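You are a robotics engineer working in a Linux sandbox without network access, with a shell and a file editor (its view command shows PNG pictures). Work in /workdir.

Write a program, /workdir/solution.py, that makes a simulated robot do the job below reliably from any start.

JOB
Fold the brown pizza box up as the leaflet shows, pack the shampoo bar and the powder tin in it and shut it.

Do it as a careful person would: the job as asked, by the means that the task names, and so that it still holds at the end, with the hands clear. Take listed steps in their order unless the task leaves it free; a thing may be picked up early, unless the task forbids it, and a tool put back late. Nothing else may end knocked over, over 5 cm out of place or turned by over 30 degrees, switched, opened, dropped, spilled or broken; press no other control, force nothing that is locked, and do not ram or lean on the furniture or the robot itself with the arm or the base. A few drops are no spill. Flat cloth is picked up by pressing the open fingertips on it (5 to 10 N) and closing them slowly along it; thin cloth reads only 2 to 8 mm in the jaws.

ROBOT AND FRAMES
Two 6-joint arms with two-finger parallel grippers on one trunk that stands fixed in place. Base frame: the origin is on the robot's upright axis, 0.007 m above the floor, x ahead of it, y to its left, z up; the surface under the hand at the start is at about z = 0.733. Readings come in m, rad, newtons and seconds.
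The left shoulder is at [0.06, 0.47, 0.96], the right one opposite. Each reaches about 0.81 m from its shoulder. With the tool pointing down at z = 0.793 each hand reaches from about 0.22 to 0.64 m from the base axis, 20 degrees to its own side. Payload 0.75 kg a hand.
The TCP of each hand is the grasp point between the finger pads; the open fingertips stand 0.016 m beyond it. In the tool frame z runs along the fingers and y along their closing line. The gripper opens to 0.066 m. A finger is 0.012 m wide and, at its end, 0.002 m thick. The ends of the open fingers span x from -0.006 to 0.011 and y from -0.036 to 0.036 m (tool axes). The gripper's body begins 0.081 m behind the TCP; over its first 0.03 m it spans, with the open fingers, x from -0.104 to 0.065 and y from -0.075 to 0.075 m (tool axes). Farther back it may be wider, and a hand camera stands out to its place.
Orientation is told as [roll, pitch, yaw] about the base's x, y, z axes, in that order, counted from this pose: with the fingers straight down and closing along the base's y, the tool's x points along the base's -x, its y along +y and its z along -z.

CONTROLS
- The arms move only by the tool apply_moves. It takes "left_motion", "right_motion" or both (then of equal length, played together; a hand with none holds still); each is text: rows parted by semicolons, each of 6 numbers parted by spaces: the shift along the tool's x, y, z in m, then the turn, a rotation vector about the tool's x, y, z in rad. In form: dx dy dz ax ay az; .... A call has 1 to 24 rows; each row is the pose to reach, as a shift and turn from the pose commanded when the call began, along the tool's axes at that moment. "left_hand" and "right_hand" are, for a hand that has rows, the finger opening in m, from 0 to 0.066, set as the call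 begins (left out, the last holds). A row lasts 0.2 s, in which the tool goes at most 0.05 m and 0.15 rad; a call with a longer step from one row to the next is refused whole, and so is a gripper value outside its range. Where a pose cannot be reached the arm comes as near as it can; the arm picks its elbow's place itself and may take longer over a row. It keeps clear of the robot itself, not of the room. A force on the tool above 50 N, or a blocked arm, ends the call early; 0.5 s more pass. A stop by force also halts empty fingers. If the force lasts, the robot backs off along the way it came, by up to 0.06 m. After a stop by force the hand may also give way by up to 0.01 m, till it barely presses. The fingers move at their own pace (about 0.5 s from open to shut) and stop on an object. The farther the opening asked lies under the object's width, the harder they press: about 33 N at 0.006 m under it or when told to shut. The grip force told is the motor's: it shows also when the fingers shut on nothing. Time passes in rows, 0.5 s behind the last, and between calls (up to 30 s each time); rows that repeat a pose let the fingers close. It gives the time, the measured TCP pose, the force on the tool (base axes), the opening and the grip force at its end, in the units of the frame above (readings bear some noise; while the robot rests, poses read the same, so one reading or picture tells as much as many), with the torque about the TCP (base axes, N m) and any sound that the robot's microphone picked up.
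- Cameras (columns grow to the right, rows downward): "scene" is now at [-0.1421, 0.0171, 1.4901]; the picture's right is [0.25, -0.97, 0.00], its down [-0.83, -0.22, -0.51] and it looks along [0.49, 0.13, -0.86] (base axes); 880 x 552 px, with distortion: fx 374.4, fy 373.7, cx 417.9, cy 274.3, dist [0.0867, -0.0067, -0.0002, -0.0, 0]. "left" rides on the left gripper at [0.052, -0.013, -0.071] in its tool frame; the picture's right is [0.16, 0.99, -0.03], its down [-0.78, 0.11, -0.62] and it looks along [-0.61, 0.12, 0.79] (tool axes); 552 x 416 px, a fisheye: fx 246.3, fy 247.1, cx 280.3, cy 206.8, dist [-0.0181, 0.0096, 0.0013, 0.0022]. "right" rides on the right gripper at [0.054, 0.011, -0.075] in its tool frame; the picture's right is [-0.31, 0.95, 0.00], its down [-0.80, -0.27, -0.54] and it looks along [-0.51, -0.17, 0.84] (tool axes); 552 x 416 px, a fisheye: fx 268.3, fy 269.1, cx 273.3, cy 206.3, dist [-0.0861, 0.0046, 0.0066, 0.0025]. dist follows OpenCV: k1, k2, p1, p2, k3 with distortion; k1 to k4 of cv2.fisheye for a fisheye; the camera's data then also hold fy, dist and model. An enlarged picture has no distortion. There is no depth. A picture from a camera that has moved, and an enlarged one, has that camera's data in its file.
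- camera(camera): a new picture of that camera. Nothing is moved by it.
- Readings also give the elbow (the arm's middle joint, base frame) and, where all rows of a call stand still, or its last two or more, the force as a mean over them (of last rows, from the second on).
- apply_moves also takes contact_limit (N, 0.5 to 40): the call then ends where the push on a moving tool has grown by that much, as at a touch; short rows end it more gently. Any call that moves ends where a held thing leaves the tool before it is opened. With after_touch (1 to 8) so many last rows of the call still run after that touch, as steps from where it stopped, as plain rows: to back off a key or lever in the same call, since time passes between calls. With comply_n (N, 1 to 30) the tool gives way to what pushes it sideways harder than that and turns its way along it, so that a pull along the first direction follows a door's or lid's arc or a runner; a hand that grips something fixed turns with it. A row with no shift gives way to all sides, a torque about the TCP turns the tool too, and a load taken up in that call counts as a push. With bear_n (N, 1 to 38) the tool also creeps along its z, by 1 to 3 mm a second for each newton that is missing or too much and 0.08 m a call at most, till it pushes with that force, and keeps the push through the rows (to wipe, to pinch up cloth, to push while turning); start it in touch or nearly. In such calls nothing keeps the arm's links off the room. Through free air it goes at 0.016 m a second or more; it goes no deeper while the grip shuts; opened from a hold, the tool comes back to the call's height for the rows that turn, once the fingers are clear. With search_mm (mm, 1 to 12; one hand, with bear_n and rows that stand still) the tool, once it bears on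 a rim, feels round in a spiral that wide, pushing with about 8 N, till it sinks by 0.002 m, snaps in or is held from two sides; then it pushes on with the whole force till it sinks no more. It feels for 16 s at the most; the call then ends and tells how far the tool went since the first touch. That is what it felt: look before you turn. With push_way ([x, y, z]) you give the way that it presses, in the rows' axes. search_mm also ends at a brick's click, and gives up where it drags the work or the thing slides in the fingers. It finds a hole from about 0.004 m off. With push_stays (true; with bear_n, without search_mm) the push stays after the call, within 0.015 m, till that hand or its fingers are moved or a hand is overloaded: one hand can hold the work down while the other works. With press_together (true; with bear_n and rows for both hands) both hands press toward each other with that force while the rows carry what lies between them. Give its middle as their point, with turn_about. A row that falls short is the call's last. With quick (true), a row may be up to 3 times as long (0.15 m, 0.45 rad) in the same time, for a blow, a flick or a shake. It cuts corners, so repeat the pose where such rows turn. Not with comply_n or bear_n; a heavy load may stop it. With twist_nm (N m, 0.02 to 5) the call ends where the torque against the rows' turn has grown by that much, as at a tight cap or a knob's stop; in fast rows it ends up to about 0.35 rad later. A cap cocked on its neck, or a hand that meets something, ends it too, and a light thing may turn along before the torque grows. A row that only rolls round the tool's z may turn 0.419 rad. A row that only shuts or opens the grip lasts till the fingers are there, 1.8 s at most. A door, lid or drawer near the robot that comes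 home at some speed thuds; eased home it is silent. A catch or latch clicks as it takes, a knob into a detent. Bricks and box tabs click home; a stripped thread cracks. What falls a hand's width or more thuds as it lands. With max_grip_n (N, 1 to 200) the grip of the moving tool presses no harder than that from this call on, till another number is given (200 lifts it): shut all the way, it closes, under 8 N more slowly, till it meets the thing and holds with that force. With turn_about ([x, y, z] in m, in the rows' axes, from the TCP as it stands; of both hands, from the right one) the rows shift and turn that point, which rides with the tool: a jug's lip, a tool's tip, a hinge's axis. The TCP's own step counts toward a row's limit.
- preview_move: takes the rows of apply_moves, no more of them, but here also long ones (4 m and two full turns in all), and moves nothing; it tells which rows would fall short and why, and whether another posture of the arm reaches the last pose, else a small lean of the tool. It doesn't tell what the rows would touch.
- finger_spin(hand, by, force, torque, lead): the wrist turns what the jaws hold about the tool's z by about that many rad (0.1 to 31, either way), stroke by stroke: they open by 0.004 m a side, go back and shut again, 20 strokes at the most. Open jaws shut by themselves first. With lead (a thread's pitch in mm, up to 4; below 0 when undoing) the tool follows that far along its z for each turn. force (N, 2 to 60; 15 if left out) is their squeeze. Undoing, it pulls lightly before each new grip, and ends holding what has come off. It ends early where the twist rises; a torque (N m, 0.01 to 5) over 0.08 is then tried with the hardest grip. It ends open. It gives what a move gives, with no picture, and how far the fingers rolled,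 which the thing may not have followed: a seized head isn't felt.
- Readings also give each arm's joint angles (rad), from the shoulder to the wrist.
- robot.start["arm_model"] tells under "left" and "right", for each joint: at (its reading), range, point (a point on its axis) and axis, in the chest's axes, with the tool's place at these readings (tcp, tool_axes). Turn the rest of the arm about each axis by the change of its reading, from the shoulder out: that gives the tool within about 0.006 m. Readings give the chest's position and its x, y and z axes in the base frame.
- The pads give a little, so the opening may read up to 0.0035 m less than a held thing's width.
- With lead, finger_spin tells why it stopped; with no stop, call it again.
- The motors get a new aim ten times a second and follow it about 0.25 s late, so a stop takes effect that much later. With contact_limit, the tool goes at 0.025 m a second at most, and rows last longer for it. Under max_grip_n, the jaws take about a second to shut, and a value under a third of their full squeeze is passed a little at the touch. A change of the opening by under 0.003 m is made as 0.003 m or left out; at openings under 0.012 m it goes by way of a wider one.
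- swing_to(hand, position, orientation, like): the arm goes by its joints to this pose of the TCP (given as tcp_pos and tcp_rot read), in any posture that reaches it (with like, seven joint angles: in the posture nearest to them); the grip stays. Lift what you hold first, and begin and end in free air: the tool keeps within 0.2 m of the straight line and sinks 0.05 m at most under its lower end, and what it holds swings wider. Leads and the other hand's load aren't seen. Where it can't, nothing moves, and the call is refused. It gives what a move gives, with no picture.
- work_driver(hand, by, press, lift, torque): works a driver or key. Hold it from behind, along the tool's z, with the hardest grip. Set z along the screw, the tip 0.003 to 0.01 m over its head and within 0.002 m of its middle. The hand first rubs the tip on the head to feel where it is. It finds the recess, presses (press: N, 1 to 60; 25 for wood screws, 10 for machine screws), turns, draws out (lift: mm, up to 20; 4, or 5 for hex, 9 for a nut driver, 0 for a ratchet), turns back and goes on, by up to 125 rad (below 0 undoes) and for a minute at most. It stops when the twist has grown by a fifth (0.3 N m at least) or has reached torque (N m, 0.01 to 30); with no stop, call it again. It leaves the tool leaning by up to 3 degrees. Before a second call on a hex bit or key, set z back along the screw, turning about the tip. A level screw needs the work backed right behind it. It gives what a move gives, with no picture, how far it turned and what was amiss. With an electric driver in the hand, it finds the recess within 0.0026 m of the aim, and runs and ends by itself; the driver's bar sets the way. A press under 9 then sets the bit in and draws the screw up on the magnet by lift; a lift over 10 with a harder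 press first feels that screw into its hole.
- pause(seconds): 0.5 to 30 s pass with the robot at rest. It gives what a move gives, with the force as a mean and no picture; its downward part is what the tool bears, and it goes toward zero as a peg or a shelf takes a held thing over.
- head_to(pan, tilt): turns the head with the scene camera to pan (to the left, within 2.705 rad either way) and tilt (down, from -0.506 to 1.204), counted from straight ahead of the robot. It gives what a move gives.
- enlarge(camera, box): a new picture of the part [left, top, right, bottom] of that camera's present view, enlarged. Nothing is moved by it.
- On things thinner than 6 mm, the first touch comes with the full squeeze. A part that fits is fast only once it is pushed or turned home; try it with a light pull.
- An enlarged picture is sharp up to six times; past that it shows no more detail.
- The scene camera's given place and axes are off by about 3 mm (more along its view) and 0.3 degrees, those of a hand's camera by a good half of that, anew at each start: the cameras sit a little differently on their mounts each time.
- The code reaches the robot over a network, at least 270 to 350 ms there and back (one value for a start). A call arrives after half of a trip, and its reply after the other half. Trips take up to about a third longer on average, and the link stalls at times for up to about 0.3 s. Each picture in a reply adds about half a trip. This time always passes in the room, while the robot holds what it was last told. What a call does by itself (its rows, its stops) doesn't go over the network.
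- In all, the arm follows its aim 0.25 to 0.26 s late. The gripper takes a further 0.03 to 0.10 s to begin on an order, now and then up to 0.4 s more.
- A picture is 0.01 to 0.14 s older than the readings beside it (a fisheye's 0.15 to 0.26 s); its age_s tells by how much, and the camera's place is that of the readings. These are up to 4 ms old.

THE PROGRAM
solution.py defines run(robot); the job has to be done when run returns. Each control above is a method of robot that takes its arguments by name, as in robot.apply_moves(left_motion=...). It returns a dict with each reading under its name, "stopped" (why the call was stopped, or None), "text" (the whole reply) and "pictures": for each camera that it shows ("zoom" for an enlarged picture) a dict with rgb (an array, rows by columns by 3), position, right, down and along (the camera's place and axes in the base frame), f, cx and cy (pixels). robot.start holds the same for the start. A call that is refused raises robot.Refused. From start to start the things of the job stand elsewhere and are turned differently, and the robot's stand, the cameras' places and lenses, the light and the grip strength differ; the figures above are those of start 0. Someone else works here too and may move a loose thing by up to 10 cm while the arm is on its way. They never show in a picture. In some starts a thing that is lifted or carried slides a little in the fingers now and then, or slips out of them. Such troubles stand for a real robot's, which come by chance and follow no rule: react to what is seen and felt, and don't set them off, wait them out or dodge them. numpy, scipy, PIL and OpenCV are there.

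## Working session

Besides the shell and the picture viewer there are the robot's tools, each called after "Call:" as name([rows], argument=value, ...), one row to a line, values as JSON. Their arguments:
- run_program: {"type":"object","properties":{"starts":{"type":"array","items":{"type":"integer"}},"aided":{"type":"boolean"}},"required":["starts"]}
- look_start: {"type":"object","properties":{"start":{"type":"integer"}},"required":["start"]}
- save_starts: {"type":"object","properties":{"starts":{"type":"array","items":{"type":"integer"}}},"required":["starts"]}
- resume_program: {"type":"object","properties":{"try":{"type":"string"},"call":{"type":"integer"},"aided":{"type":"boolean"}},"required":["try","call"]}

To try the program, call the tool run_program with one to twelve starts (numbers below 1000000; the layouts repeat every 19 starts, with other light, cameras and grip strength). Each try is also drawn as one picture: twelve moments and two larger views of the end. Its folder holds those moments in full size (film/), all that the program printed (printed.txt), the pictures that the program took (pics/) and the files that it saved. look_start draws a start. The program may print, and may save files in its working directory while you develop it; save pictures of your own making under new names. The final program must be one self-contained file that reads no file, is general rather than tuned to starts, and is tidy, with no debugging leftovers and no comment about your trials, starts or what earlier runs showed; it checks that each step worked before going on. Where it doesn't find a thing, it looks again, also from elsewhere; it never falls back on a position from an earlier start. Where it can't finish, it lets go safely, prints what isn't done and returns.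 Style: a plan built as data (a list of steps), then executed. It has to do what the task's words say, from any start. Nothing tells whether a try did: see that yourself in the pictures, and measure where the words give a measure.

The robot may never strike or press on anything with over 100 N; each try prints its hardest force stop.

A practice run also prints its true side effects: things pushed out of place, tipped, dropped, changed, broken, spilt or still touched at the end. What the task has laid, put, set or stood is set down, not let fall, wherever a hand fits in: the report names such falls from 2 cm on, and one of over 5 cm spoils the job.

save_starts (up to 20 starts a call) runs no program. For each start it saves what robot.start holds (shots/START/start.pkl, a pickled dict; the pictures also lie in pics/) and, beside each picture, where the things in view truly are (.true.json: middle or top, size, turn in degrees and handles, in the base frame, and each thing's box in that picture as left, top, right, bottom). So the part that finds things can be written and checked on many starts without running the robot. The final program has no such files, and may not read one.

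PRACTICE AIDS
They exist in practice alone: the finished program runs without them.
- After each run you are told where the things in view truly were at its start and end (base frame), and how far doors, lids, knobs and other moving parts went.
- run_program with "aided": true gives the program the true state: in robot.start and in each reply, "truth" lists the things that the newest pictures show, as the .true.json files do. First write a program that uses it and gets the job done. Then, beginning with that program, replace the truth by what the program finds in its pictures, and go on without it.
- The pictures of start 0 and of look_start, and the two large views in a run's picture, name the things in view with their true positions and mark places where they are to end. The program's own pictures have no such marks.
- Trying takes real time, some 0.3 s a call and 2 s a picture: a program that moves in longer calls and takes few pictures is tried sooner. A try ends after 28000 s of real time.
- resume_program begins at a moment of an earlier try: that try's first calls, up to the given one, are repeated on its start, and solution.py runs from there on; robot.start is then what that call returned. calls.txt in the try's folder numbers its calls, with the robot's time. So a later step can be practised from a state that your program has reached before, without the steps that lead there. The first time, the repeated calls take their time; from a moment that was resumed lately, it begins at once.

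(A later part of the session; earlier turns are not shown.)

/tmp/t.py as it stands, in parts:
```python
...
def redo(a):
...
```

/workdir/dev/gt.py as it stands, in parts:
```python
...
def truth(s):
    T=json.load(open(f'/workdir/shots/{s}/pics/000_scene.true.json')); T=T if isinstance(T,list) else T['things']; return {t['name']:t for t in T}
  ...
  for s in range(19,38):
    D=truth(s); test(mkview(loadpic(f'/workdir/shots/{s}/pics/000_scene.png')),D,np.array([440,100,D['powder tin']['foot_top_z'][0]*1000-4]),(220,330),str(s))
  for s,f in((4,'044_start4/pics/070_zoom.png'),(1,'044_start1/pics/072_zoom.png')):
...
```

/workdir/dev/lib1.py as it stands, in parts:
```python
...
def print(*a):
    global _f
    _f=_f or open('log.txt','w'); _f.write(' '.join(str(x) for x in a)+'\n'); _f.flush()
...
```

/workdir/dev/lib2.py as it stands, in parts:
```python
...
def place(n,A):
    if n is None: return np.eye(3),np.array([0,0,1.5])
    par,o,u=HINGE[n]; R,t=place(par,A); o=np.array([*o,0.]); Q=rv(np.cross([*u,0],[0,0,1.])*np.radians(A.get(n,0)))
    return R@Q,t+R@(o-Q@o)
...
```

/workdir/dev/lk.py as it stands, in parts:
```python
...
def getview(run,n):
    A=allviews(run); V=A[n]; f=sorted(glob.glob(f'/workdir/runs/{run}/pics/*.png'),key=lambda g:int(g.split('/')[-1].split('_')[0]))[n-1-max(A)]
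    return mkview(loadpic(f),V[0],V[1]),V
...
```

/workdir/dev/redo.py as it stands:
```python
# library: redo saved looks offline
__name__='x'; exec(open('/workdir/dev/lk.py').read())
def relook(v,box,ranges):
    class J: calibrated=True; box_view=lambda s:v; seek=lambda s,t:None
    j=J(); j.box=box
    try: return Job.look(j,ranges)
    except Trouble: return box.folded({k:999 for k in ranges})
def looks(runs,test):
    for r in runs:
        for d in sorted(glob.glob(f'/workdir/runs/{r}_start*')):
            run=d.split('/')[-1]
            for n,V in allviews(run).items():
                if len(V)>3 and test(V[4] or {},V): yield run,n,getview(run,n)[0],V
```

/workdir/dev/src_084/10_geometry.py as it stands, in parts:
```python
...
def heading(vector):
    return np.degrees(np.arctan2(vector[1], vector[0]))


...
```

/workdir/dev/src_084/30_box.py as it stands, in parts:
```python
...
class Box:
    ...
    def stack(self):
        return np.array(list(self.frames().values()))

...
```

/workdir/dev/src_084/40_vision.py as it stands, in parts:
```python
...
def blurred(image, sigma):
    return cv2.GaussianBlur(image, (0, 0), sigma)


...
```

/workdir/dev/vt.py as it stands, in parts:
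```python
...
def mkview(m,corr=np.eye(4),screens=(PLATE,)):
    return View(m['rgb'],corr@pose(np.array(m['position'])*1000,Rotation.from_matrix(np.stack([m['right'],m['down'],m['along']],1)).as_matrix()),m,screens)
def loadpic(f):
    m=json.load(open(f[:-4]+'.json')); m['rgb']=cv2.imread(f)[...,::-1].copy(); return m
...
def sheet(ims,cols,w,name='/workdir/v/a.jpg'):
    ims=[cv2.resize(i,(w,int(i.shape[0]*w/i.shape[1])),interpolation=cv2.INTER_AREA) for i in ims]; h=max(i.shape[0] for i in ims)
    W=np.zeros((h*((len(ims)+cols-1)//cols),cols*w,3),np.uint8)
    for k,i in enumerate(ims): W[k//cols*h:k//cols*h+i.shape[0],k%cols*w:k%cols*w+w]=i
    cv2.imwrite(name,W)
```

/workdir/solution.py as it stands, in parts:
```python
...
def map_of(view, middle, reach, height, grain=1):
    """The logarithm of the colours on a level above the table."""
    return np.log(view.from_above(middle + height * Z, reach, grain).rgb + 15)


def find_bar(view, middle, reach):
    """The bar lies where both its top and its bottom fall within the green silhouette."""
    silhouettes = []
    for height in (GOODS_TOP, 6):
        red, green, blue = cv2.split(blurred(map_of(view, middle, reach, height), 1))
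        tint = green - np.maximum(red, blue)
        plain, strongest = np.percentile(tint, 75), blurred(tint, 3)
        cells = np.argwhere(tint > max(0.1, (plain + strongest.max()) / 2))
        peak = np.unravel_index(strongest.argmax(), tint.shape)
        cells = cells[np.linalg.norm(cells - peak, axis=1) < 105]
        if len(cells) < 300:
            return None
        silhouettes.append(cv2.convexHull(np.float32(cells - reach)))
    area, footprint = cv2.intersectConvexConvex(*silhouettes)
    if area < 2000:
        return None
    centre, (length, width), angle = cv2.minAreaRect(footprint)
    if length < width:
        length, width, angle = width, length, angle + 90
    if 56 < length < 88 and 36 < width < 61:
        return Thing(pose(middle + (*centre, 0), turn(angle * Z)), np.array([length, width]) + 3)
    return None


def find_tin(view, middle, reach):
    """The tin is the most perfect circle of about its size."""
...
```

View /workdir/v/a.jpg

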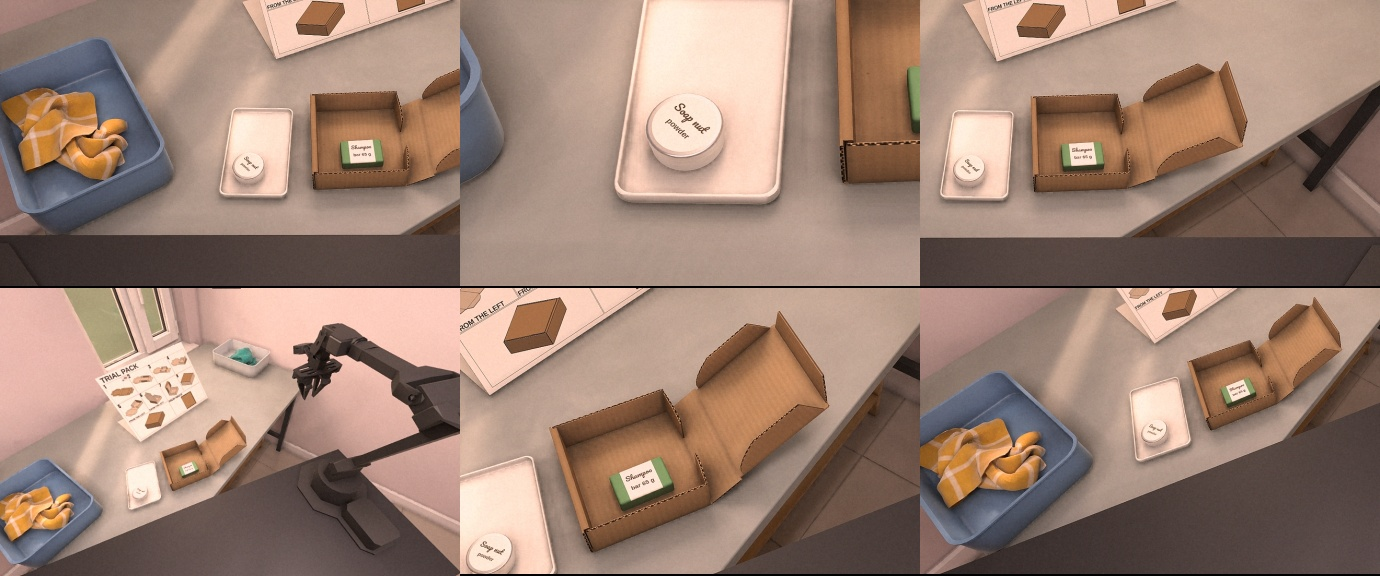

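```bash
cd /workdir && cat dev/vt.py | head -40; cat dev/lk.py | head -40; cat src/50_job.py
```

```text
import glob,json,pickle,time,sys
exec(''.join(open(f).read() for f in sorted(glob.glob('/workdir/src/*.py'))))
np.set_printoptions(precision=2,suppress=True,linewidth=200)
def mkview(m,corr=np.eye(4),screens=(PLATE,)):
    return View(m['rgb'],corr@pose(np.array(m['position'])*1000,Rotation.from_matrix(np.stack([m['right'],m['down'],m['along']],1)).as_matrix()),m,screens)
def loadpic(f):
    m=json.load(open(f[:-4]+'.json')); m['rgb']=cv2.imread(f)[...,::-1].copy(); return m
def draw(box,view,k=1,text=''):
    im=cv2.resize(np.uint8(np.clip(view.rgb[...,::-1],0,255)),None,fx=k,fy=k); e=visible_edges(box,view); a,_=agreement(box,view)
    for p,g in zip(e.pixels,a): cv2.circle(im,tuple(np.int32(((p+.5)*k-.5)*8)),12,(255,0,0) if g>.5 else (0,0,255),-1,cv2.LINE_AA,3)
    cv2.putText(im,text,(4,18),0,.6,(0,255,0),2); return im
def sheet(ims,cols,w,name='/workdir/v/a.jpg'):
    ims=[cv2.resize(i,(w,int(i.shape[0]*w/i.shape[1])),interpolation=cv2.INTER_AREA) for i in ims]; h=max(i.shape[0] for i in ims)
    W=np.zeros((h*((len(ims)+cols-1)//cols),cols*w,3),np.uint8)
    for k,i in enumerate(ims): W[k//cols*h:k//cols*h+i.shape[0],k%cols*w:k%cols*w+w]=i
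    cv2.imwrite(name,W)
# python dev/lk.py run cols width pic... : pictures with the fitted box drawn in (suffix t: true angles, c: clutter)
exec(open('/workdir/dev/vt.py').read())
def allviews(run): return pickle.load(open(f'/workdir/runs/{run}/views.pkl','rb'))
def getview(run,n):
    A=allviews(run); V=A[n]; f=sorted(glob.glob(f'/workdir/runs/{run}/pics/*.png'),key=lambda g:int(g.split('/')[-1].split('_')[0]))[n-1-max(A)]
    return mkview(loadpic(f),V[0],V[1]),V
if __name__=='__main__':
    ims=[]
    for n in sys.argv[4:]:
        run=sys.argv[1]
        if ':' in n: *r,s,n=n.split(':'); run=(r[0] if r else run.split('_')[0])+'_start'+s
        v,V=getview(run,int(n.strip('tc'))); b=Box(*(V[3] if len(V)>3 else V[2]))
        if 't' in n: b=b.folded(V[5])
        ims.append(draw(b,v,1,f'{run} {n} {likeness(b,v):.2f}'))
        if 'c' in n:
            class J: box=b; clutter=np.empty((0,3)); close_up_around=lambda s,*a,**k:v; level=lambda s,h:b.place[2,3]
            c=clutter(J())
            for u in v.project(c): cv2.circle(ims[-1],tuple(np.int32(u)),1,(0,0,255),-1)
    sheet(ims,int(sys.argv[2]),int(sys.argv[3]))
# ---------------------------------------------------------------------- looking and calibrating

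BENCH = np.array([420, -50, 742.])
HEAD_POSES = ((0, 0.95), (-0.4, 0.85), (0.4, 0.85))
GOOD_LIKENESS, FINE_LIKENESS = 0.6, 0.87
OVER_WALLS = 80
KEPT_BEND = 0.62
ARM_PLAY = np.repeat([0.5, 0.12], 3)

Sighting = namedtuple('Sighting', 'arm joints hand scale')


class Job:
    """The robot and what is known of the work."""

    def __init__(self, robot):
        self.link = Link(robot)
        self.arms = self.left, self.right = self.link.left, self.link.right
        self.head_poses = itertools.cycle(HEAD_POSES)
        self.scene_fix, self.calibrated = np.eye(4), False
        self.box = self.overview = self.stand = self.goal = None
        self.clutter, self.bends, self.goods, self.picks = np.empty((0, 3)), {}, {}, []

    def level(self, height):
        return self.box.place[2, 3] + height

    def lifted(self, place, height=OVER_WALLS):
        return shifted(place, max(0, self.level(height) - place[2, 3]) * Z)

    def expect(self, angles):
        self.box = self.box.folded(angles)

    def overbend(self, crease, usual):
        """How far to bend a crease so that it rests upright, going by how it sprang back before."""
        if crease in self.bends and self.box.angles[crease] > 70:
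            usual = self.bends[crease] + (90 - self.box.angles[crease]) / KEPT_BEND
        self.bends[crease] = min(usual, 174)
        return self.bends[crease]

    def view(self, picture, fix):
        axes = np.stack([picture[key] for key in ('right', 'down', 'along')], axis=1)
        place = pose(np.array(picture['position']) * 1000, Rotation.from_matrix(axes).as_matrix())
        screens = [PLATE, *self.left.screens(), *self.right.screens()]
        return View(picture['rgb'], fix @ place, picture, screens)

    def picture(self, camera):
        return self.link.call('camera', camera=camera)['pictures'][camera]

    def hand_view(self, arm):
        hand = shifted(arm.tip, arm.drop * Z) @ arm.mount
        return self.view(self.picture(arm.name), hand @ inverse(arm.reading))

    def survey(self):
        self.overview = self.view(self.picture('scene'), self.scene_fix)
        return self.overview

    def turn_head(self):
        pan, tilt = next(self.head_poses)
        self.link.call('head_to', pan=pan, tilt=tilt)
        self.survey()

    def close_up(self, points, margin=14):
        """An enlarged picture of the scene that takes in the given points."""
        pixels, size = self.overview.project(points), self.overview.size
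        low, high = pixels.min(axis=0) - margin, pixels.max(axis=0) + margin
        half = np.clip(max((high - low) / size), 1 / 6, 1) * size / 2
        middle = np.clip((low + high) / 2, half, size - half)
        frame = [int(edge) for edge in (*(middle - half), *(middle + half))]
        reply = self.link.call('enlarge', camera='scene', box=frame)
        return self.view(reply['pictures']['zoom'], self.scene_fix)

    def close_up_around(self, middle, reach):
        return self.close_up(middle + np.r_[reach, 0] * [(-1, -1, 0), (-1, 1, 0), (1, 0, 0)], 4)

    def box_view(self):
        return self.close_up(self.box.outline())

    def seek(self, turns):
        """Finds the box roughly, wherever on the bench it is."""
        middle = np.r_[BENCH[:2], self.box.place[2, 3]]
        plan = self.survey().from_above(middle, (400, 800), 4)
        box = searched(self.box, plan, turns)
        self.box = fitted(searched(box, plan, (-2, 0, 2)), self.overview, reaches=(5, 3, 2))

    def look(self, ranges=None):
        """Measures where the box stands, and the given creases within their ranges of angles."""
        ranges, freedoms = ranges or {}, SLIDING if self.calibrated else LEVEL
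        wall, lid = self.box.angles['back wall'], self.box.angles['lid']
        if wall > 0:
            ranges = {'back wall': (wall - 20, min(wall + 15, 90)), 'lid': (lid - 4, lid + 4), **ranges}
        for _ in range(3):
            view = self.box_view()
            box = fitted(self.box, view, freedoms)
            for _ in range(2):
                for crease, limits in ranges.items():
                    box = scanned(box, view, crease, *limits)
                box = fitted(box, view, freedoms, list(ranges), (6, 3))
                if likeness(box, view) > FINE_LIKENESS:
                    break
            if likeness(box, view) > GOOD_LIKENESS:
                self.box = box
                return box
            self.seek(range(-48, 49, 4))
        raise Trouble('the box is not to be made out')


def find_blank(job):
    job.turn_head()
    for arm in job.arms:
        arm.settle()
        arm.park()
    job.box = Box(pose(BENCH))
    job.seek(range(-180, 180, 4))
    job.look()


def certainty(blank, view, hand):
    """A matrix that scales an error of the hand's pose by how surely its camera would show it."""
    edges = visible_edges(blank, view)
    points = carry(inverse(hand), blank.edge_points(edges.chosen, edges.flat))
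    slopes = edges.weights * np.array([
        np.sum((view.project(carry(hand @ nudge(step), points)) - edges.pixels) * edges.normals, 1)
        for step in np.eye(6)])
    doubt = np.linalg.inv(slopes @ slopes.T + 1e-4 * np.eye(6)) + np.diag(ARM_PLAY ** 2)
    return np.linalg.cholesky(np.linalg.inv(doubt)).T


def viewpoints(job, arm, count=8):
    """Poses from which the hand's camera sees the blank well, in very different postures."""
    camera = job.view(job.link.robot.start['pictures'][arm.name], inverse(arm.first_reading))
    choices = []
    for x, y, height, forward, outward, spin in np.random.default_rng(0).uniform(
            (320, -330, 70, -25, -5, -160), (410, 150, 190, 10, 45, 160), (1000, 6)):
        place = pose((x, y, job.box.place[2, 3] + height),
                     upright(forward, -arm.sense * outward, spin))
        joints = arm.joints_for(place)
        if arm.leeway(place) > 0.25 and joints[4] * np.cos(joints[3]) > 0.3 and len(choices) < 300:
            view = camera.moved(place @ camera.place, [PLATE, (place, hand_blocks(WIDE_OPEN))])
            choices.append((np.linalg.det(certainty(job.box, view, place)), joints))
    if len(choices) < 4 * count:
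        raise Trouble(f'the {arm.name} hand has no good view of the blank')
    choices.sort(key=lambda choice: -choice[0])
    postures = np.array([joints for _, joints in choices[:len(choices) // 4]])
    chosen = [postures[0]]
    while len(chosen) < count:
        apart = np.linalg.norm((postures[:, None] - chosen) * (2, 2, 2, 2, 2, 1), axis=2)
        chosen.append(postures[apart.min(axis=1).argmax()])
    return [arm.pose_at(joints) for joints in sorted(chosen, key=lambda joints: joints[5])]


def solve_offsets(job, sightings, blank):
    """Fits the arms' joint offsets, their cameras' mounts and the blank's pose to the sightings.

    Returns the blank's pose and by how many standard errors each sighting disagrees.
    """
    spread = np.r_[np.tile(np.repeat([0.02, 0.05, 1.5, 0.2], 3), 2), 15, 15, 10, 1]

    def adopt(numbers):
        numbers = numbers * spread
        for arm, own in zip(job.arms, numbers[:24].reshape(2, 12)):
            arm.offsets, arm.mount = own[:6], nudge(own[6:])
        return blank @ pose(numbers[24:27], turn(numbers[27] * Z))

    def misses(numbers):
        place = adopt(numbers)
        return np.concatenate([
            scale @ difference(place @ hand, arm.pose_at(joints + arm.offsets) @ arm.mount)
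            for arm, joints, hand, scale in sightings] + [numbers])

    result = least_squares(misses, np.zeros(28), loss='soft_l1', f_scale=2, max_nfev=20)
    return adopt(result.x), np.sqrt(np.mean(result.fun[:-28].reshape(-1, 6) ** 2, axis=1))


def calibrate(job):
    """Uses the flat blank as a target to bring both arms and the scene camera into agreement."""
    before = blank = job.look()
    sightings, misses = [], [np.inf]
    for arm in (job.right, job.left):
        for place in viewpoints(job, arm):
            arm.travel(place, grip=WIDE_OPEN)
            arm.settle()
            view, hand = job.hand_view(arm), arm.tip @ arm.mount
            guesses = blank, searched(blank, view, (-4, 0, 4), FLOATING)
            seen = max((fitted(guess, view, FLOATING, (), (24, 16, 10, 6, 3, 2))
                        for guess in guesses), key=lambda box: support(box, view))
            if support(seen, view) > 20 and likeness(seen, view) > GOOD_LIKENESS:
                sightings.append(Sighting(arm, arm.joints_for(arm.reading),
                                          inverse(seen.place) @ hand, certainty(seen, view, hand)))
                found, misses = solve_offsets(job, sightings, before.place)
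                blank = blank.moved(found)
        arm.park()
    view = job.box_view()
    drift = np.abs(difference(before.place, fitted(before, view).place)).max()
    fewest = min(sum(sighting.arm is arm for sighting in sightings) for arm in job.arms)
    job.calibrated = drift < 1 and fewest >= 5 and np.median(misses) < 3
    if job.calibrated:
        apparent = fitted(before, view, FLOATING, (), (8, 4, 3, 2))
        job.scene_fix = blank.place @ inverse(apparent.place) @ job.scene_fix
        job.box = blank
        job.survey()
```

```bash
cd /workdir && cat > /tmp/b8.py <<'E'
exec(open('/workdir/dev/redo.py').read())
for n,mid,reach in ((129,(440,150,743),(250,330)),(131,(440,-150,743),(250,330)),(133,(365,-40,743),(70,70))):
    v=getview('084_start8',n)[0]; mid=np.array(mid,float); reach=np.array(reach)
    for height in (24,6):
        red,green,blue=cv2.split(blurred(map_of(v,mid,reach,height),1))
        tint=green-np.maximum(red,blue); plain,strongest=np.percentile(tint,75),blurred(tint,3)
        peak=np.unravel_index(strongest.argmax(),tint.shape)
        print(n,height,plain,strongest.max(),np.array(peak)-reach+mid[:2],(tint>max(.1,(plain+strongest.max())/2)).sum(), np.median(red),np.median(green),np.median(blue))
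    print(find_bar(v,mid,reach))
cv2.imwrite('/workdir/v/a.jpg',cv2.resize(np.uint8(np.clip(128+tint*400,0,255)),None,fx=4,fy=4))
E
python /tmp/b8.py
```

```text
129 24 -0.13779402 0.11397846 [351. -80.] 819 5.2238135 5.0389967 4.956025
129 6 -0.1376524 0.11545176 [363. -82.] 872 5.2208295 5.037397 4.9541054
None
131 24 -0.1441207 0.11515626 [348. -25.] 828 5.282088 5.1014085 5.0037622
131 6 -0.14395714 0.11679614 [360. -26.] 871 5.272918 5.06813 4.967397
None
133 24 -0.31056356 0.11352834 [347. -79.] 868 5.1005073 4.8052254 4.484324
133 6 -0.20251799 0.11541271 [359. -81.] 917 5.0922956 4.807372 4.5040083
None
```

Call:
save_starts(starts=[38,39,40,41,42,43,44,45,46,47,48,49,50,51,52,53,54,55,56,57])

```text
shots/38: start.pkl, pics/000_scene.true.json, pics/000_right.true.json, pics/000_left.true.json
shots/39: start.pkl, pics/000_scene.true.json, pics/000_right.true.json, pics/000_left.true.json
shots/40: start.pkl, pics/000_scene.true.json, pics/000_right.true.json, pics/000_left.true.json
shots/41: start.pkl, pics/000_scene.true.json, pics/000_right.true.json, pics/000_left.true.json
shots/42: start.pkl, pics/000_scene.true.json, pics/000_right.true.json, pics/000_left.true.json
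shots/43: start.pkl, pics/000_scene.true.json, pics/000_right.true.json, pics/000_left.true.json
shots/44: start.pkl, pics/000_scene.true.json, pics/000_right.true.json, pics/000_left.true.json
shots/45: start.pkl, pics/000_scene.true.json, pics/000_right.true.json, pics/000_left.true.json
shots/46: start.pkl, pics/000_scene.true.json, pics/000_right.true.json, pics/000_left.true.json
shots/47: start.pkl, pics/000_scene.true.json, pics/000_right.true.json, pics/000_left.true.json
shots/48: start.pkl, pics/000_scene.true.json, pics/000_right.true.json, pics/000_left.true.json
shots/49: start.pkl, pics/000_scene.true.json, pics/000_right.true.json, pics/000_left.true.json
shots/50: start.pkl, pics/000_scene.true.json, pics/000_right.true.json, pics/000_left.true.json
shots/51: start.pkl, pics/000_scene.true.json, pics/000_right.true.json, pics/000_left.true.json
shots/52: start.pkl, pics/000_scene.true.json, pics/000_right.true.json, pics/000_left.true.json
shots/53: start.pkl, pics/000_scene.true.json, pics/000_right.true.json, pics/000_left.true.json
shots/54: start.pkl, pics/000_scene.true.json, pics/000_right.true.json, pics/000_left.true.json
shots/55: start.pkl, pics/000_scene.true.json, pics/000_right.true.json, pics/000_left.true.json
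shots/56: start.pkl, pics/000_scene.true.json, pics/000_right.true.json, pics/000_left.true.json
shots/57: start.pkl, pics/000_scene.true.json, pics/000_right.true.json, pics/000_left.true.json
```

Call:
save_starts(starts=[58,59,60,61,62,63,64,65,66,67,68,69,70,71,72,73,74,75,76,77])

```text
shots/58: start.pkl, pics/000_scene.true.json, pics/000_right.true.json, pics/000_left.true.json
shots/59: start.pkl, pics/000_scene.true.json, pics/000_right.true.json, pics/000_left.true.json
shots/60: start.pkl, pics/000_scene.true.json, pics/000_right.true.json, pics/000_left.true.json
shots/61: start.pkl, pics/000_scene.true.json, pics/000_right.true.json, pics/000_left.true.json
shots/62: start.pkl, pics/000_scene.true.json, pics/000_right.true.json, pics/000_left.true.json
shots/63: start.pkl, pics/000_scene.true.json, pics/000_right.true.json, pics/000_left.true.json
shots/64: start.pkl, pics/000_scene.true.json, pics/000_right.true.json, pics/000_left.true.json
shots/65: start.pkl, pics/000_scene.true.json, pics/000_right.true.json, pics/000_left.true.json
shots/66: start.pkl, pics/000_scene.true.json, pics/000_right.true.json, pics/000_left.true.json
shots/67: start.pkl, pics/000_scene.true.json, pics/000_right.true.json, pics/000_left.true.json
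shots/68: start.pkl, pics/000_scene.true.json, pics/000_right.true.json, pics/000_left.true.json
shots/69: start.pkl, pics/000_scene.true.json, pics/000_right.true.json, pics/000_left.true.json
shots/70: start.pkl, pics/000_scene.true.json, pics/000_right.true.json, pics/000_left.true.json
shots/71: start.pkl, pics/000_scene.true.json, pics/000_right.true.json, pics/000_left.true.json
shots/72: start.pkl, pics/000_scene.true.json, pics/000_right.true.json, pics/000_left.true.json
shots/73: start.pkl, pics/000_scene.true.json, pics/000_right.true.json, pics/000_left.true.json
shots/74: start.pkl, pics/000_scene.true.json, pics/000_right.true.json, pics/000_left.true.json
shots/75: start.pkl, pics/000_scene.true.json, pics/000_right.true.json, pics/000_left.true.json
shots/76: start.pkl, pics/000_scene.true.json, pics/000_right.true.json, pics/000_left.true.json
shots/77: start.pkl, pics/000_scene.true.json, pics/000_right.true.json, pics/000_left.true.json
```

```bash
cd /workdir && cat > /tmp/m.py <<'E'
exec(open('/workdir/dev/vt.py').read())
ims=[]
for s in range(38,78):
    im=cv2.imread(f'/workdir/shots/{s}/pics/000_scene.png')[40:400,170:770].copy(); cv2.putText(im,str(s),(4,40),0,1.4,(0,255,0),3); ims.append(im)
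sheet(ims,8,230)
E
python /tmp/m.py
cat > /tmp/b9.py <<'E'
__name__='x'
exec(open('/workdir/dev/gt.py').read())
names=set()
for s in range(0,78):
    D=truth(s); names|=set(D); v=mkview(loadpic(f'/workdir/shots/{s}/pics/000_scene.png'))
    if 'shampoo bar' not in D: print(s,'no bar'); continue
    c=np.array(D['shampoo bar']['centre'][:2])*1000
    mid=np.array([440,150,D['shampoo bar']['foot_top_z'][0]*1000-4]); reach=np.array([250,330])
    m=blurred(map_of(v,mid,reach,24),1); L=m.sum(2); white=m[L>=np.percentile(L,99)].mean(0)
    xy=np.stack(np.mgrid[:m.shape[0],:m.shape[1]],-1)-reach+mid[:2]; near=np.linalg.norm(xy-c,axis=2)<60
    o=f'{s} white {np.round(white-white[1],2)[[0,2]]}'
    for w in (0,white):
        r,g,b=cv2.split(m-w); t=blurred(g-np.maximum(r,b),3); o+=f' | {np.percentile(t,75):.2f} {t[near].max():.2f} {t[~near].max():.2f}'
    print(o)
print(names)
E
python /tmp/b9.py
```

```text
0 white [ 0.04 -0.1 ] | -0.02 0.24 0.03 | 0.01 0.27 0.03
1 white [0.07 0.02] | -0.08 0.20 0.06 | -0.01 0.25 0.13
2 white [-0.02 -0.04] | 0.04 0.30 0.12 | 0.00 0.26 0.08
3 white [0.02 0.  ] | -0.02 0.26 0.00 | -0.00 0.26 0.01
4 white [-0.01 -0.1 ] | 0.01 0.27 0.04 | -0.00 0.24 0.01
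5 white [ 0.   -0.07] | 0.04 0.31 0.06 | 0.00 0.27 0.03
6 white [-0.13  0.04] | -0.03 0.20 0.08 | -0.00 0.24 0.03
7 white [-0.03 -0.01] | -0.01 0.21 0.04 | -0.02 0.20 0.02
8 white [ 0.05 -0.06] | -0.14 0.12 -0.04 | -0.09 0.17 0.01
9 white [ 0.01 -0.  ] | -0.02 0.23 0.05 | -0.01 0.24 0.05
10 white [ 0.05 -0.05] | -0.04 0.27 -0.01 | -0.03 0.23 0.02
11 white [0.06 0.  ] | -0.04 0.26 -0.02 | -0.01 0.28 0.01
12 white [ 0.04 -0.04] | -0.02 0.31 0.00 | -0.01 0.30 0.01
13 white [ 0.04 -0.  ] | -0.02 0.25 -0.00 | 0.01 0.28 0.03
14 white [-0.03 -0.11] | 0.04 0.32 0.09 | 0.01 0.29 0.03
15 white [-0.02 -0.1 ] | 0.04 0.30 0.07 | -0.02 0.19 0.02
16 white [ 0.   -0.04] | 0.02 0.31 0.04 | 0.02 0.30 0.04
17 white [ 0.02 -0.08] | -0.03 0.27 0.02 | -0.02 0.27 0.01
18 white [0.01 0.  ] | -0.00 0.26 0.04 | 0.00 0.26 0.05
19 white [ 0.06 -0.06] | -0.03 0.25 -0.00 | 0.00 0.27 0.02
20 white [-0.01 -0.06] | 0.06 0.31 0.17 | 0.01 0.25 0.12
21 white [ 0.   -0.02] | -0.02 0.27 0.06 | -0.02 0.27 0.06
22 white [ 0.   -0.08] | 0.03 0.30 0.09 | 0.03 0.30 0.06
23 white [ 0.1  -0.27] | -0.03 0.27 0.01 | -0.13 0.09 -0.00
24 white [ 0.06 -0.  ] | -0.04 0.23 -0.02 | -0.02 0.24 0.01
25 white [-0.05 -0.03] | 0.04 0.31 0.06 | -0.00 0.28 0.01
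26 white [ 0.09 -0.13] | -0.05 0.27 0.02 | -0.03 0.26 0.01
27 white [-0.01  0.01] | -0.00 0.25 0.02 | 0.00 0.26 0.03
28 white [-0.02 -0.  ] | 0.05 0.31 0.19 | 0.03 0.31 0.17
29 white [ 0.01 -0.07] | 0.01 0.27 0.03 | 0.00 0.26 0.02
30 white [ 0.03 -0.05] | -0.00 0.30 0.02 | -0.02 0.27 0.02
31 white [ 0.05 -0.17] | -0.05 0.30 0.06 | -0.03 0.28 0.08
32 white [-0.   -0.02] | -0.02 0.25 0.01 | -0.03 0.25 0.01
33 white [-0. -0.] | 0.02 0.26 0.03 | 0.02 0.26 0.03
34 white [ 0.03 -0.13] | -0.01 0.27 0.02 | -0.00 0.26 0.04
35 white [ 0.   -0.06] | 0.00 0.32 0.04 | 0.00 0.32 0.02
36 white [ 0.   -0.08] | -0.01 0.24 0.05 | -0.01 0.25 0.02
37 white [0.02 0.02] | -0.03 0.24 -0.01 | -0.01 0.26 0.01
38 white [ 0. -0.] | 0.03 0.34 0.06 | 0.03 0.34 0.06
39 white [ 0.06 -0.06] | -0.04 0.25 -0.01 | -0.03 0.24 0.01
40 white [ 0.01 -0.07] | -0.02 0.29 0.00 | -0.01 0.29 0.00
41 white [ 0. -0.] | -0.04 0.26 0.02 | -0.04 0.26 0.01
42 white [ 0.01 -0.02] | -0.01 0.27 0.04 | -0.02 0.25 0.04
43 white [ 0.09 -0.07] | -0.12 0.15 -0.02 | -0.03 0.24 0.00
44 white [ 0.01 -0.  ] | -0.06 0.24 -0.00 | -0.05 0.25 -0.00
45 white [ 0.03 -0.06] | -0.05 0.29 -0.01 | -0.02 0.31 0.02
46 white [-0.02 -0.11] | 0.04 0.31 0.07 | 0.02 0.26 0.03
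47 white [-0.01 -0.01] | 0.08 0.31 0.14 | 0.08 0.30 0.13
48 white [-0.01 -0.08] | 0.04 0.33 0.05 | -0.01 0.27 0.03
49 white [ 0.   -0.02] | 0.00 0.30 0.04 | 0.00 0.30 0.04
50 white [ 0.01 -0.07] | 0.02 0.31 0.06 | 0.03 0.31 0.05
51 white [-0.01 -0.03] | 0.02 0.31 0.03 | 0.01 0.29 0.02
52 white [-0.03 -0.  ] | -0.00 0.27 0.04 | -0.01 0.27 0.02
53 white [ 0.02 -0.06] | 0.01 0.34 0.03 | -0.02 0.30 0.01
54 white [-0.01  0.  ] | 0.00 0.28 0.03 | 0.00 0.28 0.03
55 white [-0.03 -0.1 ] | 0.03 0.30 0.06 | 0.00 0.27 0.02
56 white [ 0.   -0.11] | 0.02 0.33 0.07 | 0.02 0.33 0.04
57 white [0. 0.] | -0.05 0.25 -0.00 | -0.05 0.25 0.00
58 white [-0. -0.] | 0.03 0.30 0.11 | 0.03 0.30 0.11
59 white [ 0.   -0.15] | 0.02 0.35 0.06 | -0.01 0.27 0.02
60 white [ 0.   -0.01] | 0.00 0.31 0.03 | 0.00 0.31 0.03
61 white [ 0. -0.] | -0.04 0.26 0.00 | -0.04 0.27 0.00
62 white [ 0.02 -0.07] | -0.01 0.25 0.02 | 0.01 0.27 0.02
63 white [ 0.06 -0.05] | -0.05 0.24 -0.01 | 0.01 0.31 0.03
64 white [-0.   -0.12] | 0.03 0.36 0.06 | 0.03 0.31 0.04
65 white [-0.03  0.01] | -0.03 0.20 -0.00 | -0.04 0.20 0.00
66 white [ 0.01 -0.1 ] | -0.04 0.28 0.04 | -0.03 0.29 0.05
67 white [-0.02 -0.07] | 0.04 0.33 0.06 | -0.00 0.27 0.02
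68 white [ 0.   -0.02] | -0.04 0.27 0.00 | -0.03 0.27 0.01
69 white [ 0.07 -0.13] | -0.08 0.28 0.02 | -0.02 0.30 -0.01
70 white [ 0.02 -0.02] | -0.03 0.28 -0.00 | -0.01 0.28 0.00
71 white [ 0.02 -0.11] | 0.01 0.27 0.05 | 0.01 0.27 0.03
72 white [-0.05 -0.08] | 0.08 0.28 0.10 | 0.00 0.20 0.03
73 white [ 0.01 -0.06] | -0.03 0.26 0.00 | -0.02 0.24 0.00
74 white [ 0.01 -0.05] | -0.06 0.20 0.00 | -0.05 0.20 0.01
75 white [0. 0.] | 0.04 0.31 0.05 | 0.04 0.31 0.05
76 white [ 0.01 -0.03] | 0.01 0.27 0.06 | -0.02 0.24 0.04
77 white [ 0.03 -0.06] | -0.12 0.15 -0.02 | -0.10 0.18 0.00
{'brown pizza box right front ear', 'brown pizza box inner wall', 'brown pizza box right lid wing', 'powder tin', 'brown pizza box lid flap', 'brown pizza box wall top', 'brown pizza box left lid wing', 'laundry tub', 'brown pizza box left back ear', 'goods tray', 'brown pizza box right side', 'shampoo bar', 'brown pizza box back wall', 'brown pizza box left side', 'brown pizza box left front ear', 'brown pizza box right back ear', 'brown pizza box lid', 'leaflet', 'brown pizza box', 'brown pizza box inside', 'checked towel', 'brown pizza box front wall'}
```

View /workdir/v/a.jpg

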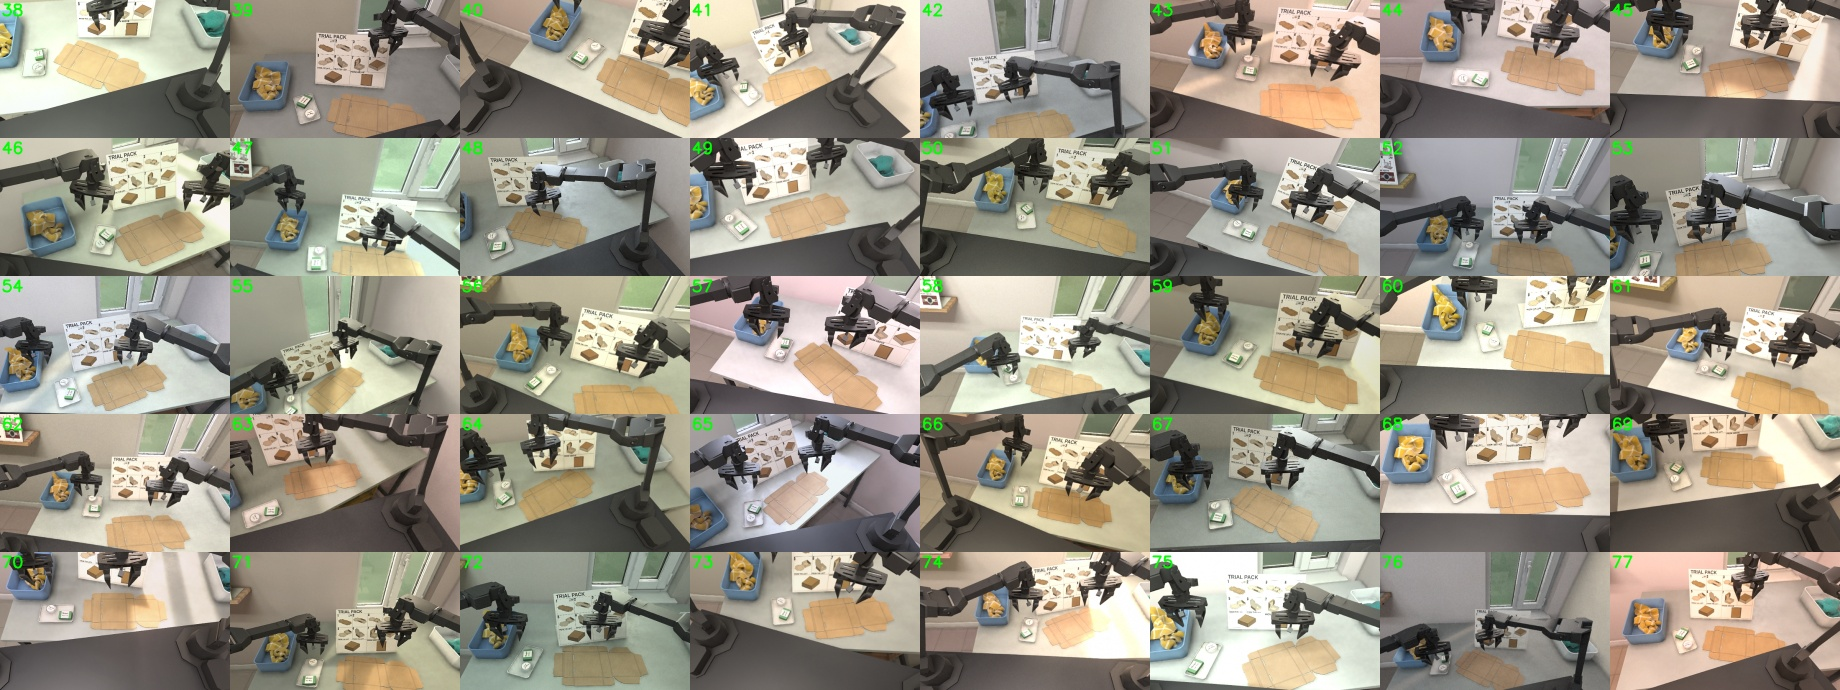

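```bash
cd /workdir && python - <<'E'
import sys; sys.path.insert(0,'/workdir'); from ed import *
rep('''        plain, strongest = np.percentile(tint, 75), blurred(tint, 3)
        cells = np.argwhere(tint > max(0.1, (plain + strongest.max()) / 2))
        peak = np.unravel_index(strongest.argmax(), tint.shape)
        cells = cells[np.linalg.norm(cells - peak, axis=1) < 105]
        if len(cells) < 300:
            return None
''','''        _, strongest, _, peak = cv2.minMaxLoc(blurred(tint, 3))
        contrast = strongest - np.percentile(tint, 75)
        cells = np.argwhere(tint > strongest - min(contrast / 2, 0.16))
        cells = cells[np.linalg.norm(cells - peak[::-1], axis=1) < 105]
        if contrast < 0.13 or len(cells) < 300:
            return None
''',1)
E
cat > /tmp/b10.py <<'E'
__name__='x'
exec(open('/workdir/dev/gt.py').read())
old={}; exec(''.join(open(f).read() for f in sorted(glob.glob('/workdir/dev/src_084/*.py'))),old)
def d(g,t): return '-' if g is None else f"{np.round(g.place[:2,3]-np.array(t['centre'][:2])*1000).astype(int)} {(heading(g.place[:,0])-t['yaw']+90)%180-90:.0f} {np.round(g.size-np.array(t['size'][:2])*1000).astype(int)}"
for s in range(0,78):
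    D=truth(s); v=mkview(loadpic(f'/workdir/shots/{s}/pics/000_scene.png')); t=D['shampoo bar']
    mid=np.array([440,150,t['foot_top_z'][0]*1000-4]); reach=np.array([250,330])
    a,b=d(old['find_bar'](v,mid,reach),t),d(find_bar(v,mid,reach),t); g=find_tin(v,mid,reach)
    c='-' if g is None else np.round(g.place[:2,3]-np.array(D['powder tin']['centre'][:2])*1000).astype(int)
    if a!=b or b=='-' or g is None or np.abs(c).max()>8: print(s,a,'|',b,'| tin',c)
E
python /tmp/b10.py; ls runs/084_start8 runs/084_start8/pics | head -20; cat dev/tail.py
```

```text
1 [-7  1] 0 [-5 -6] | [-7  2] 0 [-2 -4] | tin [-6  2]
4 [14 -1] -1 [ 1 -2] | [14 -1] -1 [ 1 -2] | tin [15  1]
6 [11 -1] 1 [ 0 -2] | [11 -1] 1 [ 0 -1] | tin [11 -1]
8 - | [-2  0] -1 [-1 -2] | tin [-1 -1]
13 [-1  9] 1 [0 0] | [-1  9] 1 [0 0] | tin [-1  9]
31 [-7 -4] 0 [-2  0] | [-7 -4] 1 [-2 -1] | tin [-4 -2]
43 [-5  6] -2 [-5 -9] | [-5  6] -1 [ 0 -4] | tin [-7  4]
44 [2 4] 1 [ 0 -1] | [2 4] -0 [ 0 -1] | tin [1 4]
45 [-3  8] -0 [ 2 -2] | [-3  8] -0 [ 1 -2] | tin [-2  7]
50 [10  1] 0 [ 0 -1] | [10  1] 0 [ 0 -1] | tin [13  2]
53 [-2  0] 0 [-2  1] | [-2  1] 0 [-2  1] | tin [0 1]
60 [7 3] -1 [ 0 -1] | [7 3] -1 [ 0 -1] | tin [9 2]
63 [1 1] -0 [-2 -3] | [1 1] -0 [-2 -2] | tin [0 0]
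65 [ 2 -4] -1 [-3 -3] | [ 2 -4] -1 [-2 -2] | tin [ 5 -4]
69 [4 2] -1 [-2 -1] | [4 2] -1 [-3 -2] | tin [6 4]
73 [7 7] 1 [-2 -1] | [7 7] 1 [-2 -1] | tin [9 8]
74 [3 8] 0 [ 0 -3] | [4 8] 1 [ 1 -1] | tin [2 6]
75 [9 0] -1 [1 1] | [9 0] -1 [1 1] | tin [ 195 -451]
76 - | - | tin [-5  1]
77 [3 1] -1 [ -8 -10] | [4 1] -0 [-2 -5] | tin [2 1]
runs/084_start8:
calls.txt
film
film.png
log.txt
pics
printed.txt
solution.py
state.pkl
views.pkl

runs/084_start8/pics:
000_left.json
000_left.png
000_right.json
000_right.png
000_scene.json
000_scene.png
002_scene.json
002_scene.png


# ---- development tail
import pickle,time,sys,traceback
np.set_printoptions(precision=1,suppress=True,linewidth=200)
_f=open('log.txt','w')
def log(*a): print(*a,file=_f,flush=True)
TR={}; VIEWS={}; NP=[0]; NC=[0]; STATES={}; JOB=[None]; FRESH=set()
NAMES={'far side':'left side','near side':'right side','far front ear':'left front ear','near front ear':'right front ear','far back ear':'left back ear','near back ear':'right back ear','front wall':'front wall','roll':'inner wall','back wall':'back wall','lid':'lid','far wing':'left lid wing','near wing':'right lid wing','flap':'lid flap'}
SHORT=dict(zip(NAMES,'fs ns ffe nfe fbe nbe fw roll bw lid fwi nwi flap'.split()))
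def note(r):
    if r.get('truth'): FRESH.clear()
    for t in r.get('truth') or []:
        n=t['name'].replace('brown pizza ','').replace('box ',''); TR[n]=t; FRESH.add(n)
def tang(k):
    g=lambda n:TR.get(n,{}).get('now',0) or 0
    return (g('wall top')+g('inner wall'))/2 if k=='roll' else g(NAMES[k])
def tbox():
    if 'box' not in TR: return ''
    return f"{np.array(TR['box']['centre'])*1000} {TR['box'].get('yaw')}"
def angs(): return f"top={TR.get('wall top',{}).get('now',0):.0f} "+' '.join(f"{SHORT[k]}={tang(k):.0f}" for k in NAMES if abs(tang(k))>=1)
LAST={}
_call=Link.call
def call(s,c,**k):
    r=_call(s,c,**k); NP[0]+=len(r.get('pictures') or {}); NC[0]+=1; note(r)
    if c=='apply_moves' and JOB[0] and JOB[0].box is not None:
        job=JOB[0]; f=sys._getframe(1); st=[]
        while f and f.f_code.co_name!='perform':
            if f.f_code.co_name not in('send','play','move'): st.append(f'{f.f_code.co_name}:{f.f_lineno-f.f_code.co_firstlineno}')
            f=f.f_back
        out=f" m{NC[0]} {'/'.join(st[::-1][:2])}"
        for a in job.arms:
            if a.name+'_motion' in k:
                out+=f" {a.name[0]} {carry(inverse(job.box.place),a.tip[:3,3])} e{job.box.place[:3,:3].T@(a.tip[:3,3]-a.aim[:3,3])} r{job.box.place[:3,:3].T@turn_of(a.tip[:3,:3]@a.aim[:3,:3].T)} w{a.opening:.1f} F{np.round(a.told('contact_force')).astype(int)}"
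        ch={n:tang(n) for n in NAMES if abs(tang(n)-LAST.get(n,0))>1.5}; LAST.update(ch)
        out+=' '+' '.join(f'{SHORT[n]}={v:.0f}' for n,v in ch.items())
        if 'roll' in ch or 'lock_front' in out: out+=f" top={TR.get('wall top',{}).get('now',0):.0f}"+''.join('*'+SHORT[n] for n in list(NAMES)[:4]+['front wall','roll'] if NAMES[n] not in FRESH)
        if 'box' in TR:
            c=np.r_[np.array(TR['box']['centre'])*1000,TR['box'].get('yaw') or 0]
            if abs(c-LAST.get('box',0)).max()>1.5: LAST['box']=c; out+=f' box{c}'
        if r.get('heard'): out+=f" HEARD {r['heard']}"
        if r.get('stopped'): out+=' STOP '+r['stopped'][:90]
        for x in re.findall(r'hand out of reach.*?: (.*)',r['text']): out+=' SHORT '+x
        log(' '.join(out.split()).replace('[ ','[').replace('. ',' ').replace('.]',']'))
    return r
Link.call=call
_view=Job.view
def view(s,p,fix):
    v=_view(s,p,fix); VIEWS[NP[0]]=(fix,v.screens,s.box and (s.box.place,s.box.angles)); return v
Job.view=view
_look=Job.look
def look(s,ranges=None,*a,**k):
    t=time.process_time(); b=_look(s,ranges,*a,**k); VIEWS[NP[0]]+=((b.place,b.angles),ranges,{n:tang(n) for n in NAMES},dict(TR.get('box',{})))
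    e=np.r_[carry(b.place,(0,2,0))[:2]-np.array(TR['box']['centre'][:2])*1000,(heading(b.place[:,0])-(TR['box'].get('yaw') or 0))%360-180] if 'box' in TR else b.place[:3,3]
    log(f'L{NC[0]} pic{NP[0]} err{e}',' '.join(f'{SHORT[n]} {b.angles[n]:.0f}/{tang(n):.0f}' for n in ranges or {}),f'like {LIKE[0]:.2f} cpu{time.process_time()-t:.1f}'); return b
Job.look=look
LIKE=[0]; _like=likeness
def likeness(b,v): LIKE[0]=_like(b,v); return LIKE[0]
def freeze(job):
    d={k:v for k,v in job.__dict__.items() if k not in('link','arms','left','right','head_poses','overview','box')}
    d['stand']=d['stand'] and tuple(d['stand'])
    d=pickle.dumps(({k:({n:tuple(g) for n,g in v.items()} if k in('goods','packed') else v) for k,v in d.items()},job.box and (job.box.place,job.box.angles),[{k:v for k,v in a.__dict__.items() if k!='link'} for a in job.arms],
       {k:v for k,v in job.link.reply.items() if k not in('pictures','truth','text')},job.link.clicks,NC[0],TR)); return d
def thaw(robot,blob):
    d,box,arms,reply,clicks,NC[0],tr=pickle.loads(blob); TR.update(tr)
    for k,v in reply.items(): robot.start.setdefault(k,v)
    job=Job(robot); job.__dict__.update({k:({n:Thing(*g) for n,g in v.items()} if k in('goods','packed') else v) for k,v in d.items()}); job.box=Box(*box); job.link.clicks=clicks
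    for a,s in zip(job.arms,arms): a.__dict__.update(s)
    job.survey()
    if job.clutter is None or job.clutter.shape[1]==2: job.clutter=np.empty((0,3)) if job.clutter is None else np.insert(job.clutter,2,job.level(0),axis=1)
    return job
_perform,_run,_Job=perform,run,Job
class Halt(Exception): pass
SKIP=[None]
def perform(job,step,begun):
    if SKIP[0] and step.name!=SKIP[0]: return True
    SKIP[0]=None
    STATES.setdefault(step.name,freeze(job)); pickle.dump(STATES,open('state.pkl','wb'))
    log(f"S{NC[0]} t{job.link.reply['time_s']:.0f} {step.name} | {tbox()} {angs()}")
    if UNTIL and step.name.startswith(UNTIL): raise Halt
    if 'before' in globals(): before(job,step)
    return _perform(job,step,begun)
def run(robot):
    t=robot.start['time_s']; SKIP[0],STATE=SAVED[min(SAVED,key=lambda k:abs(k-t))] if t>1 else (None,None)
    note(robot.start); job=JOB[0]=thaw(robot,STATE) if STATE else _Job(robot)
    globals()['Job']=lambda robot:job
    try:
        with contextlib.suppress(Halt): _run(robot)
        if 'extra' in globals(): extra(job)
    except Exception: print(traceback.format_exc()[-900:])
    log(f"S{NC[0]} t{job.link.reply['time_s']:.0f} end | {tbox()} {angs()} cpu {time.process_time():.0f}")
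    pickle.dump(VIEWS,open('views.pkl','wb'))
```

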